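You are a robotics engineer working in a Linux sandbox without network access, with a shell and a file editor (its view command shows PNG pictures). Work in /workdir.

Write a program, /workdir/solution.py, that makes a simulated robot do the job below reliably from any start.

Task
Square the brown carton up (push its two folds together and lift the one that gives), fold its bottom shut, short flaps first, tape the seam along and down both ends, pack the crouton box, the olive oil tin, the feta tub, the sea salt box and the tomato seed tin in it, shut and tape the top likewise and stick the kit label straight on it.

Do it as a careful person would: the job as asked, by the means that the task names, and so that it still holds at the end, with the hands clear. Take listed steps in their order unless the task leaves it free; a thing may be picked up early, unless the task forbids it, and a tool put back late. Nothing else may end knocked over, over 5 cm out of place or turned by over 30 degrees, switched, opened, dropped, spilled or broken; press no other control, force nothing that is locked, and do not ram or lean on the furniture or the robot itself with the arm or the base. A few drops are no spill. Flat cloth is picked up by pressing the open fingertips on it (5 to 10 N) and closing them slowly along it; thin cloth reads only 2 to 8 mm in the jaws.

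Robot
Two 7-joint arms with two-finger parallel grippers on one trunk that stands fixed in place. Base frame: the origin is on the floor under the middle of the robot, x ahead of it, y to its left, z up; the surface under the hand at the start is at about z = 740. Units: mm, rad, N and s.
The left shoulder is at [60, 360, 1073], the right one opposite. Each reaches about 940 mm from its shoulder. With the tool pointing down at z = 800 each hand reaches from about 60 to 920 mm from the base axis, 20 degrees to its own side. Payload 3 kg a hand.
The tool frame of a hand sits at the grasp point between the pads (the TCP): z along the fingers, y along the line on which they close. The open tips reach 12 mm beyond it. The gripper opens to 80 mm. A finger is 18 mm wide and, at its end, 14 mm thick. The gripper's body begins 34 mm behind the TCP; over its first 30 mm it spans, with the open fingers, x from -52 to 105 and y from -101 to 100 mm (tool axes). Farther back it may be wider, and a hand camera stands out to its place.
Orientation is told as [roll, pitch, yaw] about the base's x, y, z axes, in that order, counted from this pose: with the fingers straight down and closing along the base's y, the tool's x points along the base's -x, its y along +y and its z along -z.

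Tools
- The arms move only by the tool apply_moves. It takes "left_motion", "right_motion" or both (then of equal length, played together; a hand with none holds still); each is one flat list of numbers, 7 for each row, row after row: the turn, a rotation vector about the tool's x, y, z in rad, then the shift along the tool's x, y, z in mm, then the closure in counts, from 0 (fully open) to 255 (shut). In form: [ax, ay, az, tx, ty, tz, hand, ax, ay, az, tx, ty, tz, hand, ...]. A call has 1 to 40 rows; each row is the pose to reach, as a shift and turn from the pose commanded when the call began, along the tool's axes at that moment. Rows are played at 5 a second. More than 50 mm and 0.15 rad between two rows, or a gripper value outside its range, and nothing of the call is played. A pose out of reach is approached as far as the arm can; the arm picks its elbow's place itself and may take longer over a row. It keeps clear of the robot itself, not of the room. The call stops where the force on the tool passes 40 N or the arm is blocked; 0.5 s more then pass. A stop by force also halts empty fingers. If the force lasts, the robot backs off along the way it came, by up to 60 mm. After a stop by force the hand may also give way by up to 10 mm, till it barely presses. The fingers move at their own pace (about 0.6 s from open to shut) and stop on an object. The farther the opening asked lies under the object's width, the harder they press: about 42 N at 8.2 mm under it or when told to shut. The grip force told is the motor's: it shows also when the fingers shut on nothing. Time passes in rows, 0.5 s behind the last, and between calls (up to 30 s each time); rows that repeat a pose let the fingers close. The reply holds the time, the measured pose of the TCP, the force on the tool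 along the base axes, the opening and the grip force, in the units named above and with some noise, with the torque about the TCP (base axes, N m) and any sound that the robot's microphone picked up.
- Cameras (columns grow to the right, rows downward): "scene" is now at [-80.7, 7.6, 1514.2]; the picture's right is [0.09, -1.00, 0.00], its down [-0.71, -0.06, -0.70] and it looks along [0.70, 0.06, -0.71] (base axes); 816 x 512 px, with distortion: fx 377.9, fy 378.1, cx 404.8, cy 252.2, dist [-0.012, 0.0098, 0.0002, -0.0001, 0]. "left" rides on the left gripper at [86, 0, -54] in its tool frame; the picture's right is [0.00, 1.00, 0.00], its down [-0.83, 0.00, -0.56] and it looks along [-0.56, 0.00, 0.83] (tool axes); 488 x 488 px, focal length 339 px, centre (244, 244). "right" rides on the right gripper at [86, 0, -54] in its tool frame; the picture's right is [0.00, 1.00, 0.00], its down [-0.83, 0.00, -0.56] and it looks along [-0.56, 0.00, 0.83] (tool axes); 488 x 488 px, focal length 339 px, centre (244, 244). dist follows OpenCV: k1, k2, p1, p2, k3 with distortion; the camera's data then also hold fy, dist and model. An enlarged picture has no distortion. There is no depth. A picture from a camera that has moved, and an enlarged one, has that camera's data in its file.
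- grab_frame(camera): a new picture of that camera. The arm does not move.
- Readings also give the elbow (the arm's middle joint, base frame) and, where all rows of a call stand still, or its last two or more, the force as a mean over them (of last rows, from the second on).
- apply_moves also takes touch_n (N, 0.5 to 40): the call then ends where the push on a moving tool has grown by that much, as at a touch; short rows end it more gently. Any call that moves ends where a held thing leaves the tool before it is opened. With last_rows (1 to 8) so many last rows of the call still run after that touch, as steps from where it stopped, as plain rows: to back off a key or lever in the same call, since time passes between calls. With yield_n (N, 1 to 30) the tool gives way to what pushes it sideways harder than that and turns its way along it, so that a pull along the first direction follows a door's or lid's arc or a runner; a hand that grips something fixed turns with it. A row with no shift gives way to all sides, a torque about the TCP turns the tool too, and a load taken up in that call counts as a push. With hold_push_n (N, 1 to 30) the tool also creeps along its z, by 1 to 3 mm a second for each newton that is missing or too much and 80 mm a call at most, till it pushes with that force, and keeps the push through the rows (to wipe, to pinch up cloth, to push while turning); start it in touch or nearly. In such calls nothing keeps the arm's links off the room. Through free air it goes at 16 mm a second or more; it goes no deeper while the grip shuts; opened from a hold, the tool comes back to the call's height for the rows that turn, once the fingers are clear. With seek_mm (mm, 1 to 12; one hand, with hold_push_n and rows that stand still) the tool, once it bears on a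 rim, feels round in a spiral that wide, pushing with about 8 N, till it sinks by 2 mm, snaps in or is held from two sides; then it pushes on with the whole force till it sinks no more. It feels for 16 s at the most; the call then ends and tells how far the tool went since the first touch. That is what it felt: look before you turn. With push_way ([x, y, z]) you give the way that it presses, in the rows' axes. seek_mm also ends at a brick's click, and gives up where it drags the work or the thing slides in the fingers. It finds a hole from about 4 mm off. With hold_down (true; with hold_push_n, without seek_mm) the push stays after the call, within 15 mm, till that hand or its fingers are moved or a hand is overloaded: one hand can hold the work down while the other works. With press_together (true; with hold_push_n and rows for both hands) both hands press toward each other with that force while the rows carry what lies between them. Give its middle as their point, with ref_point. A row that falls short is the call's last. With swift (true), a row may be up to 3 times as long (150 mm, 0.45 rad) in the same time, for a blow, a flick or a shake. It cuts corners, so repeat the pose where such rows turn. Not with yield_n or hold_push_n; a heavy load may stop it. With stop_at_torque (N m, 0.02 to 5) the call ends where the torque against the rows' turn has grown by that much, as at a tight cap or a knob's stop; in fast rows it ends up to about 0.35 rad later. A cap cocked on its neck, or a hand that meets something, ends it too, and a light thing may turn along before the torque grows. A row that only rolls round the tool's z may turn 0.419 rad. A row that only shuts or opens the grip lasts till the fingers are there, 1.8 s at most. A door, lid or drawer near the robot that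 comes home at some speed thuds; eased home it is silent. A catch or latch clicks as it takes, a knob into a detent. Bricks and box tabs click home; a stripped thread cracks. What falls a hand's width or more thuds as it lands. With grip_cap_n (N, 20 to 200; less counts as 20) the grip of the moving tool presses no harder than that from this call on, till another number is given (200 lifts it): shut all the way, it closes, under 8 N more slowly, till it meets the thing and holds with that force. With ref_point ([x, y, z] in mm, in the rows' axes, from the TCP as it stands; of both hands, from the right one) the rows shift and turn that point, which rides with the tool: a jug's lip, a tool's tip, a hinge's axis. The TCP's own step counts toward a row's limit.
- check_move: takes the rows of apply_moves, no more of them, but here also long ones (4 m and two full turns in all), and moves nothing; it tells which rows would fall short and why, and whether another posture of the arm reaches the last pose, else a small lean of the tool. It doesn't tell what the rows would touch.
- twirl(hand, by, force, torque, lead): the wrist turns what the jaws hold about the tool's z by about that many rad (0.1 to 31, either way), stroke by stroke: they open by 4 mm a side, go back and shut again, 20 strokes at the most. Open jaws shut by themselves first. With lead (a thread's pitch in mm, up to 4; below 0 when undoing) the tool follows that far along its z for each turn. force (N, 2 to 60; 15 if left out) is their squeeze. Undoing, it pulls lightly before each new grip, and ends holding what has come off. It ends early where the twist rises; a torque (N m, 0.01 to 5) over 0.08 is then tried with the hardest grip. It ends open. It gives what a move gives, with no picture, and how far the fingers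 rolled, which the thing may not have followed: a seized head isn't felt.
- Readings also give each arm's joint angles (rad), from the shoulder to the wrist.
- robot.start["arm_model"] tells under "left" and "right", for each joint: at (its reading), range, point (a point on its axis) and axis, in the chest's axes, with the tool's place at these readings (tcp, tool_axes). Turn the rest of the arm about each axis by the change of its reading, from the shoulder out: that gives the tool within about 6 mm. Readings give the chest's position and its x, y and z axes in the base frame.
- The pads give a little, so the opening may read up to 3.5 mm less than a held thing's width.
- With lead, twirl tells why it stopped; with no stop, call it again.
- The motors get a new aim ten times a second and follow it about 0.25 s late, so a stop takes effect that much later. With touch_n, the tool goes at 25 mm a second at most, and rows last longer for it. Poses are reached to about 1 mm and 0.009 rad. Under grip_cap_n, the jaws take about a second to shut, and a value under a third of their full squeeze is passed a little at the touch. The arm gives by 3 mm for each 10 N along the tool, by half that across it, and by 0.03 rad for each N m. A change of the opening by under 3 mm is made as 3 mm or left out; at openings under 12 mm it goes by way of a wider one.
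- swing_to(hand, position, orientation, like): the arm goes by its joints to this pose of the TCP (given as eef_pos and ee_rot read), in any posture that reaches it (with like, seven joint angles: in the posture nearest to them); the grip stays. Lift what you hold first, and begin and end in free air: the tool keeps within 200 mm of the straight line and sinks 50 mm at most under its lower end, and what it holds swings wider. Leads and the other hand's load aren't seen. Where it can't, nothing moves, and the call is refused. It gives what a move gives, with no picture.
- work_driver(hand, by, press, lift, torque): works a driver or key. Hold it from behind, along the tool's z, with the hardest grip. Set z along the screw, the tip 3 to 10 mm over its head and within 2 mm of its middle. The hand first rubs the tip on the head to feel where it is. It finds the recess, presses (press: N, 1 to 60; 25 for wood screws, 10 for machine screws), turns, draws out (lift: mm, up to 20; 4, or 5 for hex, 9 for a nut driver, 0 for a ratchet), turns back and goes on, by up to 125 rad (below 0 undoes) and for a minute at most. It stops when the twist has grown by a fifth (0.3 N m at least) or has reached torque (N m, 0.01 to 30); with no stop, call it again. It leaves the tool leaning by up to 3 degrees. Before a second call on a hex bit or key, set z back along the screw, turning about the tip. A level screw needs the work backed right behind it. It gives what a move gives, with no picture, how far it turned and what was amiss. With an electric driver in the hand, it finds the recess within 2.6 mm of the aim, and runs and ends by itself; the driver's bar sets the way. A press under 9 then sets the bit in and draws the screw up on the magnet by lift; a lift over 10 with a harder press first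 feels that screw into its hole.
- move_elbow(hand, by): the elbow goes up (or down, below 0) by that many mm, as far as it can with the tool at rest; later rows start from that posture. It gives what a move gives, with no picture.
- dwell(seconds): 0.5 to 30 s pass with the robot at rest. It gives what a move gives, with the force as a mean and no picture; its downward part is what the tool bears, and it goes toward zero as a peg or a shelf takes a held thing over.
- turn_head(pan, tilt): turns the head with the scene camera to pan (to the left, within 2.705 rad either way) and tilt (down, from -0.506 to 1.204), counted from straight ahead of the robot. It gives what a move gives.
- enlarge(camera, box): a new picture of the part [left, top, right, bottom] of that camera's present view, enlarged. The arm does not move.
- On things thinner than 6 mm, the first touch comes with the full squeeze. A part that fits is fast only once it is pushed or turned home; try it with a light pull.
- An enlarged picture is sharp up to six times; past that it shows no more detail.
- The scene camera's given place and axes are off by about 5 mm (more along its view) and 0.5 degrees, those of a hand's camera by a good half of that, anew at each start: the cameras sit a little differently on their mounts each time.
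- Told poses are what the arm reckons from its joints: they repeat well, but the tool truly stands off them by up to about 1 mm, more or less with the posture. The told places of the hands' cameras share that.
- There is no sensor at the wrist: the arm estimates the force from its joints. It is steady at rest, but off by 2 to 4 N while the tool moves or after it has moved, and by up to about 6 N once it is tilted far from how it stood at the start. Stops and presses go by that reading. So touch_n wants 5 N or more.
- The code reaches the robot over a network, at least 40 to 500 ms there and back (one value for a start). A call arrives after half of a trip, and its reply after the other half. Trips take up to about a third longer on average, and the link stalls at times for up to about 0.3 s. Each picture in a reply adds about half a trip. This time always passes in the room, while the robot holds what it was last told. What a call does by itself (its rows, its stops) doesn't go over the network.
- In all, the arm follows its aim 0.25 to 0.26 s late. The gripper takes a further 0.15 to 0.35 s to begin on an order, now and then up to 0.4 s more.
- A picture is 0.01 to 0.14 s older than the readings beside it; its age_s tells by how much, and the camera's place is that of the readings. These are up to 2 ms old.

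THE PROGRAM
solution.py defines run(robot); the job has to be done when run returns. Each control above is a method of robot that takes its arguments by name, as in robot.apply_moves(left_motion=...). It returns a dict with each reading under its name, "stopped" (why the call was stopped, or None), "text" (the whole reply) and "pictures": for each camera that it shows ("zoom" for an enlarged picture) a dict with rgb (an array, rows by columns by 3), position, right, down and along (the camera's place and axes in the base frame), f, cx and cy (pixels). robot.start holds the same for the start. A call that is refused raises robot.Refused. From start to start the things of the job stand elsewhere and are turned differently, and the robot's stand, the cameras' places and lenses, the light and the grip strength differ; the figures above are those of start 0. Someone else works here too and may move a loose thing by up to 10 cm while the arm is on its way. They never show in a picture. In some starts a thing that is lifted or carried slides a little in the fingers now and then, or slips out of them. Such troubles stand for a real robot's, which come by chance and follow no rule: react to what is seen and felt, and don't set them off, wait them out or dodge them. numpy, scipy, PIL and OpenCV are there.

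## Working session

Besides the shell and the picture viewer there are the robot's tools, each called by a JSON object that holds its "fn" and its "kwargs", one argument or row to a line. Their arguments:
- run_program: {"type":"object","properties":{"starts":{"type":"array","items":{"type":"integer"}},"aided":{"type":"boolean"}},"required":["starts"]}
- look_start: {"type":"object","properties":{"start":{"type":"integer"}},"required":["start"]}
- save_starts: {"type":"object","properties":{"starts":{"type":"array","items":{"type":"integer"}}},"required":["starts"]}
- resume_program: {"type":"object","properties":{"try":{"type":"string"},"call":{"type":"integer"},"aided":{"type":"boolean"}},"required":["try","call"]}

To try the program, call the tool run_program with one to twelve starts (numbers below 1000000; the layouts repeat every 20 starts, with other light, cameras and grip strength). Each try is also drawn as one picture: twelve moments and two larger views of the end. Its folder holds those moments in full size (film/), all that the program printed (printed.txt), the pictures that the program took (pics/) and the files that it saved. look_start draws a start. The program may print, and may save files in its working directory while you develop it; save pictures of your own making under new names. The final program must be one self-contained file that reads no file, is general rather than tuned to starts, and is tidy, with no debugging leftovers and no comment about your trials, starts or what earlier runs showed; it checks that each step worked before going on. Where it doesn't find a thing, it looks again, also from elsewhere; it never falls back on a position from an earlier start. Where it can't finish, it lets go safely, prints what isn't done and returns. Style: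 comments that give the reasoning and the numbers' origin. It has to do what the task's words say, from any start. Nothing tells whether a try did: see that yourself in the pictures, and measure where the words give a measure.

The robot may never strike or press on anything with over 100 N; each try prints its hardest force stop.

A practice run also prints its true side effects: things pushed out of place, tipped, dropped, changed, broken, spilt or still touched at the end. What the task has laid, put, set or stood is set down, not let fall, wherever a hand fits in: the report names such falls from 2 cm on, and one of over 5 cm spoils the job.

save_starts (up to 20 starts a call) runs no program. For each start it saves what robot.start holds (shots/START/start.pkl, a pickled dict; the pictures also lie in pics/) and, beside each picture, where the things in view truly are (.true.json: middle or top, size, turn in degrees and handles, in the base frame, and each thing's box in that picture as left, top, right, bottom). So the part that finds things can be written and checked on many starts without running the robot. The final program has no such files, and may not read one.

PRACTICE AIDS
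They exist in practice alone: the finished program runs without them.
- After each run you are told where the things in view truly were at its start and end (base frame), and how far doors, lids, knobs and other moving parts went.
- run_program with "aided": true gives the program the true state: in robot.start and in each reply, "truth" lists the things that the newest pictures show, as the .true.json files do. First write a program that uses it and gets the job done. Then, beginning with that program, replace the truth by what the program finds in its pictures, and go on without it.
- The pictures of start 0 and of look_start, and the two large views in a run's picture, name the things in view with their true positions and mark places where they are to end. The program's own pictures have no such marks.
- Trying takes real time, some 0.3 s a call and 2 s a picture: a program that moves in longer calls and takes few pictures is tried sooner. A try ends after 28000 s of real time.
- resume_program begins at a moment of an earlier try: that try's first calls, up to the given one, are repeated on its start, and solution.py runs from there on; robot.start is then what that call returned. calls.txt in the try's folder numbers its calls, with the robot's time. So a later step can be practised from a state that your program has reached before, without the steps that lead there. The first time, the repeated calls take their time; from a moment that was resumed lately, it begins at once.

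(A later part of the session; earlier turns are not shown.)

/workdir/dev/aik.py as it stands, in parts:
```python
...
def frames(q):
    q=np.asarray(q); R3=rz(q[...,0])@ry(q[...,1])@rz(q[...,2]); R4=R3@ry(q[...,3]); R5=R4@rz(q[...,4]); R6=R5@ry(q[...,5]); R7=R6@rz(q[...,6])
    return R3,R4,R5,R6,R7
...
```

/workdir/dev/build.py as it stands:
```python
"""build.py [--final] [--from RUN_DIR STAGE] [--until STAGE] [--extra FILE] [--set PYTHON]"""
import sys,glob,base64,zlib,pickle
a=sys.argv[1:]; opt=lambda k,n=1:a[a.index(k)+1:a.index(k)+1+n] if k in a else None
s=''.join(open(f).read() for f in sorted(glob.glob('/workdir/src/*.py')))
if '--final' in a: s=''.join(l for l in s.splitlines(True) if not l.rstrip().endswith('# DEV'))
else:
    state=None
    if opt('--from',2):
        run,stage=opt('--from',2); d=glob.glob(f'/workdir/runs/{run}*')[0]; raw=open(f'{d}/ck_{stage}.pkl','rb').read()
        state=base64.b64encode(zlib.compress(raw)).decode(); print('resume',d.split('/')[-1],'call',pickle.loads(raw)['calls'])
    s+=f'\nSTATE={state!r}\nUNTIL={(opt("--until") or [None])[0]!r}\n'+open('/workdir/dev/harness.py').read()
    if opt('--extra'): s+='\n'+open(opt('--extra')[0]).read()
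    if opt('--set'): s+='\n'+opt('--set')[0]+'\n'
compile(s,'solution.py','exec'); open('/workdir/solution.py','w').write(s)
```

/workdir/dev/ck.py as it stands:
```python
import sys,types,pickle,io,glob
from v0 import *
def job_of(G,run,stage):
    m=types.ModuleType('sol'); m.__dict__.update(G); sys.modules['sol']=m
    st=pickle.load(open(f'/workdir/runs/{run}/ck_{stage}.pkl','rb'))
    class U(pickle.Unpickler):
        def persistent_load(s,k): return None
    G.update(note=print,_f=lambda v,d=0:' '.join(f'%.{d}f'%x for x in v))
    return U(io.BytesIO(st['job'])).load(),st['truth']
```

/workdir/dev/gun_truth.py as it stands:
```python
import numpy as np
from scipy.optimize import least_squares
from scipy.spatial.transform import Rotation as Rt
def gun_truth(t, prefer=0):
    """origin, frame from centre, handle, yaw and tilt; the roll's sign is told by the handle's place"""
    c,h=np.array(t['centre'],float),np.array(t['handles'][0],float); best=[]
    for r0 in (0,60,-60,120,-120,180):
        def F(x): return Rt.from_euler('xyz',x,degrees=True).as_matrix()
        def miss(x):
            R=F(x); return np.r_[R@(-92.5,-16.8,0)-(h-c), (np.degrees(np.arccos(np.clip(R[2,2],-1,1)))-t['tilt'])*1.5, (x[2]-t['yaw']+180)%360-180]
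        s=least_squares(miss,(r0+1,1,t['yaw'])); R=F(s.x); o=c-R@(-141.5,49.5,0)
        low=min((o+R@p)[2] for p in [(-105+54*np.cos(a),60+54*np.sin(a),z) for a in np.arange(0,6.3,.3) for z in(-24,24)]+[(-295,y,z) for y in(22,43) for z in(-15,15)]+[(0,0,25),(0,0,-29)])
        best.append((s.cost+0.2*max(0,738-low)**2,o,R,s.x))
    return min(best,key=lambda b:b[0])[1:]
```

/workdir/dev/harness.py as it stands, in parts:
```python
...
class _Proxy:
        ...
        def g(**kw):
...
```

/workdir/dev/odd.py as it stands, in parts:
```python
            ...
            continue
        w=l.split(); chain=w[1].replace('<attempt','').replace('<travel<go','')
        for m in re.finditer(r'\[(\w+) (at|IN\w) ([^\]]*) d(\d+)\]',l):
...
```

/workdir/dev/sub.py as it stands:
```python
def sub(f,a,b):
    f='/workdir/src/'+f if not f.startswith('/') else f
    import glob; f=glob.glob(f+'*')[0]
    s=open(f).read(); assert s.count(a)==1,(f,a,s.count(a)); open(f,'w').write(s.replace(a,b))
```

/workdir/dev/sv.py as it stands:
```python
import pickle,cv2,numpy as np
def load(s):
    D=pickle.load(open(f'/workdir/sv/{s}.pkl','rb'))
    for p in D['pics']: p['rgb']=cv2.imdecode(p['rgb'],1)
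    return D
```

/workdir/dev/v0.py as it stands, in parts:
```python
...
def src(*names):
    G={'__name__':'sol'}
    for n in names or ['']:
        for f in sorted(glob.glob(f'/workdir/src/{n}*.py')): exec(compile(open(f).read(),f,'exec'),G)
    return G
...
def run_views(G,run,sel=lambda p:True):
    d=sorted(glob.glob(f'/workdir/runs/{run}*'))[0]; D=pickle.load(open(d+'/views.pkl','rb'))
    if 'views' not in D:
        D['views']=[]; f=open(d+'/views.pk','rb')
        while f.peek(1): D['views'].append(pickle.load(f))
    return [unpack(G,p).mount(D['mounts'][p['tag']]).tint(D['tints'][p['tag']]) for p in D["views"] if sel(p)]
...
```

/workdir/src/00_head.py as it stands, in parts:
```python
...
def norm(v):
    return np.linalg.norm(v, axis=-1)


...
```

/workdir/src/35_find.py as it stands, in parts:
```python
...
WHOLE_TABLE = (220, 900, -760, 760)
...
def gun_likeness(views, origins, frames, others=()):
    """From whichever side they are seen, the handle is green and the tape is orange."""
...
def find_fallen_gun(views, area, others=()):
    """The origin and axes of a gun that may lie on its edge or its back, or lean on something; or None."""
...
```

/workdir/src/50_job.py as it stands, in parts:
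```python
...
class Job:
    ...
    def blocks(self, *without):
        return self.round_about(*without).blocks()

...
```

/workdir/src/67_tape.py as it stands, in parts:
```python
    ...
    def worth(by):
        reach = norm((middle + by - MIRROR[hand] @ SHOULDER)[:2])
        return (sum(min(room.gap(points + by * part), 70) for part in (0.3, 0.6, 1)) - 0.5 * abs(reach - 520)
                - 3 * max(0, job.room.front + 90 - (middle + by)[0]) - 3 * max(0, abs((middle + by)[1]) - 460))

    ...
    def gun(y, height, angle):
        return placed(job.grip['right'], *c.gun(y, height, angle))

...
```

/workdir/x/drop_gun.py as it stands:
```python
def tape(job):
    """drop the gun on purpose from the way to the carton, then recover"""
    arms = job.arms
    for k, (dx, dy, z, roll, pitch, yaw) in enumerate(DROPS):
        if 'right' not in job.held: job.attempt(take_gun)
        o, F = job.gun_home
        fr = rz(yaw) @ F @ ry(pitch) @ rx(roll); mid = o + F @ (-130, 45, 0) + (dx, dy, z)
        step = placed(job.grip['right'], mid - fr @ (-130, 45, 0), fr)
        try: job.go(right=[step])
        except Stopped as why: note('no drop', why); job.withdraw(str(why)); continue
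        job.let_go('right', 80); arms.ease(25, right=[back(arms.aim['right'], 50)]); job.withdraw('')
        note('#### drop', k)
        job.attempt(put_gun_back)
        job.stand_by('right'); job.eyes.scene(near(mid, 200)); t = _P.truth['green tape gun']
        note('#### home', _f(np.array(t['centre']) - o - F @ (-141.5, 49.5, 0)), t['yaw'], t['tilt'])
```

```bash
cd /workdir && cat > /tmp/t1.py <<'E'
from v0 import *
from ck import job_of
from gun_truth import gun_truth
G=src(); globals().update(G)
def err(g,t): return '%3.0f/%3.0f(%d,%d)'%(norm(g[0]+g[1]@(-141.5,49.5,0)-t['centre']),norm(g[0]+g[1]@(-234,32.7,0)-t['handles'][0]),*Rotation.from_matrix(g[1]).as_euler('xyz',degrees=True)[:2])
run='097_start53'; V=run_views(G,run,lambda p:p["call"]>205)[:5]; job,_=job_of(G,run,'tape_bottom'); o=job.blocks('tape gun')
t=V[-1].info['truth']['green tape gun']
f0=G['fit_gun']
def f1(gun,views,others,spread):
    r=f0(gun,views,others,spread); print(err(gun,t),'%.2f'%gun_likeness(V,gun[0][None],gun[1][None]),'->',err(r[0],t),'%.2f'%r[1]); return r
G['fit_gun']=f1
find_fallen_gun(V,WHOLE_TABLE,o)
T=gun_truth(t); f1(T[:2],V,o,(4,4,2,3,5,6))
E
./py /tmp/t1.py 2>&1 | grep -v Deprec
```

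```text
907/1004(-45,-17) 1.11 -> 916/1013(-49,-16) 0.22
870/934(135,-5) 1.05 -> 857/909(133,-5) 0.16
870/955(-90,-32) 1.02 -> 866/936(-95,-48) 0.28
878/917(180,-2) 1.02 -> 901/915(179,-1) 0.22
885/948(89,-6) 0.97 -> 868/910(78,0) 0.12
883/945(-90,-32) 0.94 -> 879/937(-97,-42) 0.27
886/943(44,-6) 0.94 -> 876/937(44,-1) 0.22
898/977(180,-2) 0.93 -> 881/953(170,-1) 0.12
912/1001(-90,-21) 0.93 -> 912/998(-82,-26) 0.20
888/943(0,0) 0.91 -> 881/956(-3,0) 0.16
1196/1151(-90,49) 0.91 -> 1207/1167(-93,52) 0.31
857/951(89,-6) 0.90 -> 854/936(79,-20) 0.23
1207/1167(-93,52) 0.75 -> 1202/1165(-97,53) 0.33
866/936(-95,-48) 0.89 -> 862/936(-112,-48) 0.31
879/937(-97,-42) 0.95 -> 868/929(-114,-43) 0.15
1202/1165(-97,53) 0.85 -> 1204/1168(-86,53) 0.31
862/936(-112,-48) 0.86 -> 865/938(-112,-49) 0.32
  0/  1(-177,-4) 0.75 ->   1/  3(179,-4) 0.57
```

```bash
cd /workdir && ./py - <<'E'
from sub import sub
sub('35_',"            yield (origins[worth.argmax()], frames[worth.argmax()]), worth.max()","            yield (origins[worth.argmax()], frames[worth.argmax()]), worth.max() * place[3]")
sub('35_',"((12, (7, 7, 2, 4, 6, 4)),","((20, (7, 7, 2, 4, 6, 4)),")
E
./py /tmp/t1.py 2>&1 | grep -v Deprec;  timeout 500 ./py dev/fallen_test.py | grep -v "^   refit"
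```

```text
 46/  5(45,-6) 0.84 ->  44/ 19(52,-2) 0.32
 11/ 11(180,-2) 0.80 ->   5/  4(178,-2) 0.53
1196/1151(-90,49) 0.91 -> 1207/1167(-93,52) 0.31
 21/ 11(0,0) 0.73 ->  32/  4(4,0) 0.32
 21/  5(135,-5) 0.70 ->  21/  8(143,-7) 0.29
206/210(-90,49) 0.66 -> 203/209(-113,50) 0.07
870/934(135,-5) 1.05 -> 857/909(133,-5) 0.16
907/1004(-45,-17) 1.11 -> 916/1013(-49,-16) 0.22
878/917(180,-2) 1.02 -> 901/915(179,-1) 0.22
870/955(-90,-32) 1.02 -> 866/936(-95,-48) 0.28
 41/ 14(-90,-20) 0.67 ->  50/ 15(-109,-22) 0.29
885/948(89,-6) 0.97 -> 868/910(78,0) 0.12
174/ 12(90,-6) 0.62 -> 182/  5(107,-7) 0.26
898/977(180,-2) 0.93 -> 881/953(170,-1) 0.12
886/943(44,-6) 0.94 -> 876/937(44,-1) 0.22
857/951(89,-6) 0.90 -> 854/936(79,-20) 0.23
 42/ 18(-44,-17) 0.64 ->  35/ 17(-47,-17) 0.21
166/ 21(-90,-33) 0.66 -> 175/ 16(-85,-23) 0.25
851/887(-89,49) 0.65 -> 855/900(-81,41) 0.26
883/945(-90,-32) 0.94 -> 879/937(-97,-42) 0.27
  5/  4(178,-2) 0.76 ->   5/  4(178,-2) 0.53
 44/ 19(52,-2) 0.60 ->  45/ 20(52,-2) 0.30
 32/  4(4,0) 0.65 ->  32/  4(-3,0) 0.36
  5/  4(178,-2) 0.76 ->   5/  5(178,-2) 0.52
 32/  4(-3,0) 0.64 ->  32/  5(-4,0) 0.36
  0/  1(-177,-4) 0.75 ->   1/  3(179,-4) 0.57
090_start53  5 4s 0.28:879/987(98,-6) 0.25:901/1009(132,-14)
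090_start53  9 8s 0.24:897/1004(99,-7) 0.20:898/1000(-90,-22)
090_start53  15 13s 0.64:  2/  3(-90,-28) 0.39: 16/  9(-71,-31)
090_start53  5 5s 0.64:  3/  4(-90,48) 0.28:920/1033(125,-2)
refit 0.69   3/  3(-90,47)
089_start53  5 5s 0.70:  3/  4(-91,48) 0.69:  3/  4(-91,48)
089_start53  9 8s 0.62:  3/  4(-89,48) 0.24:913/1060(101,-6)
089_start53  15 12s 0.62:  3/  4(-89,48) 0.62:  3/  4(-89,48)
084_start53  5 5s 0.72:  1/  3(-89,-21) 0.46: 30/  8(-145,-18)
084_start53  9 8s 0.71:  2/  3(-90,-21) 0.71:  2/  3(-90,-21)
084_start53  15 12s 0.70:  2/  2(-90,-21) 0.39:  5/ 15(-29,-18)
077_start15  5 4s 0.57:  5/  8(176,-2) 0.52: 37/ 29(-39,-17)
077_start15  8 6s 0.61:  3/  3(-176,-2) 0.37: 37/ 33(-129,-13)
092_start53  4 4s 0.63:  3/  4(-177,-1) 0.37:180/  7(-4,0)
092_start53  4 4s 0.63:  4/  5(-177,-1) 0.28: 17/ 17(-99,-25)
092_start53  4 4s 0.63:  4/  5(-177,-1) 0.28: 14/  8(-139,-20)
092_start53  8 7s 0.58:  3/  6(-179,-2) 0.28:196/ 13(47,-1)
092_start53  14 11s 0.58:  3/  5(-179,-2) 0.34:178/  8(-2,0)
```

```bash
cd /workdir && ./py - <<'E'
from sub import sub
sub('35_',"    return gun if quality > 0.5 else None","    return gun if quality > 0.45 else None")
E
./py dev/build.py --from 084_start53 tape_bottom --until turn_upright --extra x/drop_gun.py --set "QUIET=False; TO_BACK=[140,140]; DROPS=[(60,0,110,-75,0,0),(150,0,160,10,60,20),(200,40,190,0,50,-10)]"
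```

```text
resume 084_start53 call 153
```

{"fn": "resume_program", "kwargs": {
  "try": "084_start53",
  "call": 153,
  "aided": true
}}

```text
start 53: the program ran to its end; ended at 893 s after 356 calls; force stops 1, the hardest at 40 N; side effects: none; picture: runs/098_start53/film.png
truly, at the start (base frame, mm): brown carton middle [469.0, 5.0, 742.0], turned -90.0 degrees; crouton box middle [374.0, 187.0, 760.0], turned 36.0 degrees; brown carton inside top [424.0, 5.0, 828.0], turned -90.0 degrees; olive oil tin middle [361.0, 344.0, 756.0], turned -58.0 degrees; feta tub middle [463.0, 369.0, 758.0], turned -172.0 degrees; sea salt box middle [513.0, 194.0, 756.0], turned 99.0 degrees; tomato seed tin middle [400.0, -553.0, 751.0], turned 172.0 degrees; kit label middle [604.0, 250.0, 815.0], turned -90.0 degrees; label feeder middle [630.0, 250.0, 777.0], turned -90.0 degrees; brown carton back top flap middle [563.0, -165.0, 752.0], turned to 0.0 degrees (shut 90.0, open 0.0); brown carton back wall middle [469.0, -165.0, 752.0], turned to 178.0 degrees (shut 90.0, open 0.0); brown carton left wall middle [469.0, 40.0, 749.0], turned to 2.0 degrees (shut 90.0, open 0.0); brown carton left top flap middle [559.0, 40.0, 749.0], turned to 0.0 degrees (shut 90.0, open 0.0); brown carton back bottom flap middle [375.0, -165.0, 752.0], turned to 0.0 degrees (shut 90.0, open 0.0); brown carton front top flap middle [563.0, 5.0, 742.0], turned to 0.0 degrees (shut 90.0, open 0.0); brown carton left bottom flap middle [379.0, 40.0, 749.0], turned to 0.0 degrees (shut 90.0, open 0.0)
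truly, at the end (base frame, mm): brown carton middle [470.0, -54.0, 876.0], turned -60.0 degrees; crouton box middle [574.0, 387.0, 760.0], turned 66.0 degrees; olive oil tin middle [361.0, 344.0, 756.0], turned -58.0 degrees; feta tub middle [463.0, 369.0, 758.0], turned -172.0 degrees; sea salt box middle [513.0, 194.0, 756.0], turned 99.0 degrees; tomato seed tin middle [400.0, -553.0, 751.0], turned 172.0 degrees; kit label middle [604.0, 250.0, 815.0], turned -90.0 degrees; green tape gun middle [689.0, -397.0, 769.0], turned 87.0 degrees; folded green t-shirt middle [466.0, 585.0, 771.0], turned -89.0 degrees; folded green t-shirt middle [469.0, 590.0, 750.0], turned -91.0 degrees; brown carton right bottom flap middle [584.0, -79.0, 925.0], turned to 87.6 degrees (shut 90.0, open 0.0); brown carton front bottom flap middle [499.0, -37.0, 954.0], turned to 51.2 degrees (shut 90.0, open 0.0); chive seedling middle [594.0, -708.0, 794.0], turned -90.0 degrees; planter pot middle [469.0, -695.0, 769.0], turned -90.0 degrees; brown carton back bottom flap middle [593.0, 17.0, 957.0], turned to 46.3 degrees (shut 90.0, open 0.0)
truly, parts that move: brown carton back top flap turns from 90 (shut) to 0 (open) degrees: 0 at the start, 0 to 1.4 on the way, 1.4 at the end; brown carton back wall turns from 90 (shut) to 0 (open) degrees: 178 at the start, 89.8 to 178 on the way, 89.8 at the end; brown carton left wall turns from 90 (shut) to 0 (open) degrees: 2 at the start, 2 to 90.2 on the way, 90.2 at the end; brown carton left top flap turns from 90 (shut) to 0 (open) degrees: 0 at the start, 0 to 0 on the way, 0 at the end; brown carton back bottom flap turns from 90 (shut) to 0 (open) degrees: 0 at the start, 0 to 46.4 on the way, 46.3 at the end; brown carton front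 top flap turns from 90 (shut) to 0 (open) degrees: 0 at the start, -0.6 to 0 on the way, -0.6 at the end; brown carton left bottom flap turns from 90 (shut) to 0 (open) degrees: 0 at the start, 0 to 87.2 on the way, 87.2 at the end; brown carton right bottom flap turns from 90 (shut) to 0 (open) degrees: 87.6 at the start, 87.6 to 87.6 on the way, 87.6 at the end
gun 498 -405 769 0 0 2 true [498.0, -406.0, 769.0] 2.0 0
#### drop 0
gun 562 -409 825 -90 48 13 true [559.0, -411.0, 827.0] 13.0 90
carry gun right 3 [(0, '410 -425 2', set()), (0, '410 -425 2', set()), (0, '410 -425 2', set()), (0, '410 -425 2', set())]
refit gun q0.63
gun 498 -426 764 178 -2 13 true [496.0, -427.0, 767.0] 14.0 176
carry gun right 2 [(15, '410 -395 42', set()), (15, '410 -395 42', set()), (15, '440 -425 -38', set()), (18, '410 -425 62', set())]
refit gun q0.46
AGAIN put_gun_back (right hand): the held thing left the tool ['put_gun_back:2420', 'take_gun:2410', 'carry_gun:2356', 'go:1822', 'travel:531', '<genexpr>:531', 'swing:510']
gun 515 -260 769 0 0 5 true [514.0, -261.0, 769.0] 5.0 0
#### home -1 1 0 2.0 0
gun 498 -406 769 0 0 2 true [497.0, -405.0, 769.0] 2.0 0
#### drop 1
gun 590 -188 765 177 -2 22 true [592.0, -191.0, 767.0] 23.0 176
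carry gun right 2 []
carry gun left 2 []
drag gun 628 -184 809 -28 -106 0
refit gun q0.47
AGAIN put_gun_back stopped in row 2 (right hand): the force on the tool passed its limit at 40 N (the reading ['put_gun_back:2420', 'take_gun:2411', 'drag_gun:2400', 'drag:1950', 'press:470', 'move:445']
gun 588 -185 766 179 -2 24 true [582.0, -184.0, 767.0] 22.0 176
carry gun right 2 [(22, '470 -425 -38', set())]
refit gun q0.53
gun 544 -406 764 179 -2 -61 true [540.0, -406.0, 767.0] -62.0 176
carry gun right 2 [(15, '410 -395 42', set()), (15, '410 -395 42', set()), (15, '440 -425 -38', set()), (18, '410 -425 62', set())]
refit gun q0.48
gun 406 -410 786 -91 -23 23 true [405.0, -410.0, 789.0] 23.0 90
carry gun right 3 [(0, '410 -425 2', set()), (0, '410 -425 2', set()), (0, '410 -425 2', set()), (0, '410 -425 2', set())]
refit gun q0.62
gun 500 -394 764 178 -2 -4 true [497.0, -395.0, 767.0] -4.0 176
carry gun right 2 [(15, '410 -395 42', set()), (15, '410 -395 42', set()), (15, '440 -425 -38', set()), (18, '410 -425 62', set())]
refit gun q0.45
gun 507 -351 824 -91 49 24 true [505.0, -352.0, 827.0] 25.0 90
carry gun right 3 [(0, '410 -425 2', set()), (0, '410 -425 2', set()), (0, '410 -425 2', set()), (0, '410 -425 2', set())]
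refit gun q0.67
gun 486 -432 769 0 0 -9 true [485.0, -433.0, 769.0] -8.0 0
#### home -2 1 0 2.0 0
gun 498 -406 769 0 0 2 true [496.0, -405.0, 769.0] 2.0 0
no drop (right hand): the held thing left the tool
calls 508 refused 1 t 893.2 wall 587
```

```bash
cd /workdir && n=$(grep -n "^# drag gun" runs/098_start53/log.txt | cut -d: -f1); sed -n "$n,$((n+62))p" runs/098_start53/log.txt | grep -vE "^[0-9]+ (hand|scene)<[^[]*$" | grep -vE "find_again[^[]*$" | sed -E 's/<attempt//g; s/<take_gun<put_gun_back<tape//; s/ l:[0-9 -]+F [0-9 -]+o[0-9]+//; s/STOP stopped in row [0-9]+ .right hand.: /STOP /' | cut -c1-190
```

```text
# drag gun 628 -184 809 -28 -106 0
300 swing<travel<go<drag_gun t539.5 r:548 -415 1025 F 0 0 0 o80 [tape at 587 -186 767 y23 t174 d7]
301 swing<travel<go<drag_gun t542.2 r:628 -184 919 F 0 0 1 o80
302 move<travel<go<drag_gun t543.9 r:628 -184 919 F 1 1 1 o12
# refit gun q0.47
305 move<drag<drag_gun t546.3 r:628 -183 823 F 2 0 2 o12
306 move<drag<drag_gun t548.0 r:629 -184 814 F 2 -0 4 o12 [tape at 586 -185 768 y22 t177 d2]
307 move<press<drag<drag_gun t549.1 r:629 -183 813 F 0 -0 1 o12 STOP the force on the tool passed its limit at 40 N (the readings are from after the
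# AGAIN put_gun_back stopped in row 2 (right hand): the force on the tool passed its limit at 40 N (the reading ['put_gun_back:2420', 'take_gun:2411', 'drag_gun:2400', 'drag:1950', 'press:47
308 withdraw<tape t551.2 r:629 -183 813 F -0 -1 1 o12
309 move<ease<withdraw<tape t553.9 r:633 -191 861 F 0 -0 0 o12 [tape at 582 -184 767 y22 t176 d4]
310 move<ease<withdraw<tape t557.4 r:633 -190 1074 F 1 0 -0 o12
# gun 588 -185 766 179 -2 24 true [582.0, -184.0, 767.0] 22.0 176
# carry gun right 2 [(22, '470 -425 -38', set())]
311 swing<travel<go<grasp_gun<carry_gun t560.9 r:650 -281 1018 F 0 -0 0 o12
312 swing<travel<go<grasp_gun<carry_gun t562.9 r:623 -282 977 F -1 0 2 o12
313 swing<travel<go<grasp_gun<carry_gun t565.0 r:500 -235 906 F 0 -0 2 o12
314 swing<travel<go<grasp_gun<carry_gun t566.7 r:480 -213 888 F -1 0 2 o12
315 move<travel<go<grasp_gun<carry_gun t568.3 r:479 -214 889 F -1 1 2 o46
# refit gun q0.53
318 move<grasp_gun<carry_gun t570.8 r:492 -200 788 F 0 1 1 o46
319 move<grasp_gun<carry_gun t572.8 r:506 -197 761 F 0 -0 2 o46
320 move<jaws<grasp_gun<carry_gun t574.9 r:506 -197 761 F 0 -0 2 o22 [brown at 470 -54 876 y-60 t90 d5]
321 move<nudge<grasp_gun<carry_gun t576.7 r:506 -196 791 F -0 1 -3 o22 [tape at 582 -183 794 y23 t176 d27]
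322 move<nudge<grasp_gun<carry_gun t579.1 r:506 -196 872 F 0 0 -3 o22 [tape at 582 -183 876 y23 t175 d82]
323 move<ease<lift<carry_gun t580.5 r:505 -196 940 F -0 0 -2 o22 [tape at 582 -184 944 y23 t176 d68]
324 swing<travel<go<carry_gun t582.6 r:506 -301 921 F 0 0 -3 o22 [tape at 579 -313 900 y4 t163 d136]
325 swing<travel<go<carry_gun t584.5 r:465 -354 906 F 0 -0 -3 o22 [tape at 528 -372 865 y-2 t139 d85]
326 swing<travel<go<carry_gun t586.5 r:453 -373 927 F 0 1 -4 o22 [tape at 515 -392 885 y-10 t114 d31]
327 swing<travel<go<carry_gun t588.5 r:477 -433 975 F -0 2 -3 o22 [tape at 533 -477 945 y-36 t94 d106]
328 move<travel<go<carry_gun t589.6 r:475 -435 975 F 0 2 -3 o22
329 move<carry_gun t591.4 r:475 -433 874 F -1 2 -2 o22 [tape at 531 -477 844 y-36 t95 d101]
330 move<carry_gun t593.5 r:475 -433 845 F -0 1 -3 o22 [tape at 531 -477 814 y-36 t95 d30]
331 move<jaws<let_go<carry_gun t595.4 r:475 -433 845 F -0 1 0 o71 [tape at 520 -475 804 y-37 t90 d15]
332 move<ease<carry_gun t600.1 r:449 -427 898 F 1 0 1 o71 [tape at 536 -411 767 y-61 t176 d76]
333 move<ease<carry_gun t602.6 r:450 -427 988 F 0 -0 2 o71
336 move<travel<go<find_again t606.0 r:450 -426 1029 F 1 -0 2 o71 [tape at 539 -409 768 y-61 t174 d4]
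342 scene<overview<find_again  [tape at 541 -406 767 y-62 t174 d4]
# gun 544 -406 764 179 -2 -61 true [540.0, -406.0, 767.0] -62.0 176
# carry gun right 2 [(15, '410 -395 42', set()), (15, '410 -395 42', set()), (15, '440 -425 -38', set()), (18, '410 -425 62', set())]
347 swing<travel<go<grasp_gun<carry_gun t628.1 r:448 -507 1042 F 0 0 2 o80 [tape at 544 -403 767 y-62 t174 d4]
348 swing<travel<go<grasp_gun<carry_gun t629.8 r:503 -441 973 F 0 0 1 o80
349 swing<travel<go<grasp_gun<carry_gun t631.5 r:532 -349 895 F 0 0 2 o80
350 move<travel<go<grasp_gun<carry_gun t632.6 r:532 -349 895 F -0 0 1 o46
# refit gun q0.48
353 move<grasp_gun<carry_gun t635.1 r:532 -346 797 F -0 0 2 o46
```

```bash
cd /workdir && ./py dev/build.py
```

```text
(no output)
```

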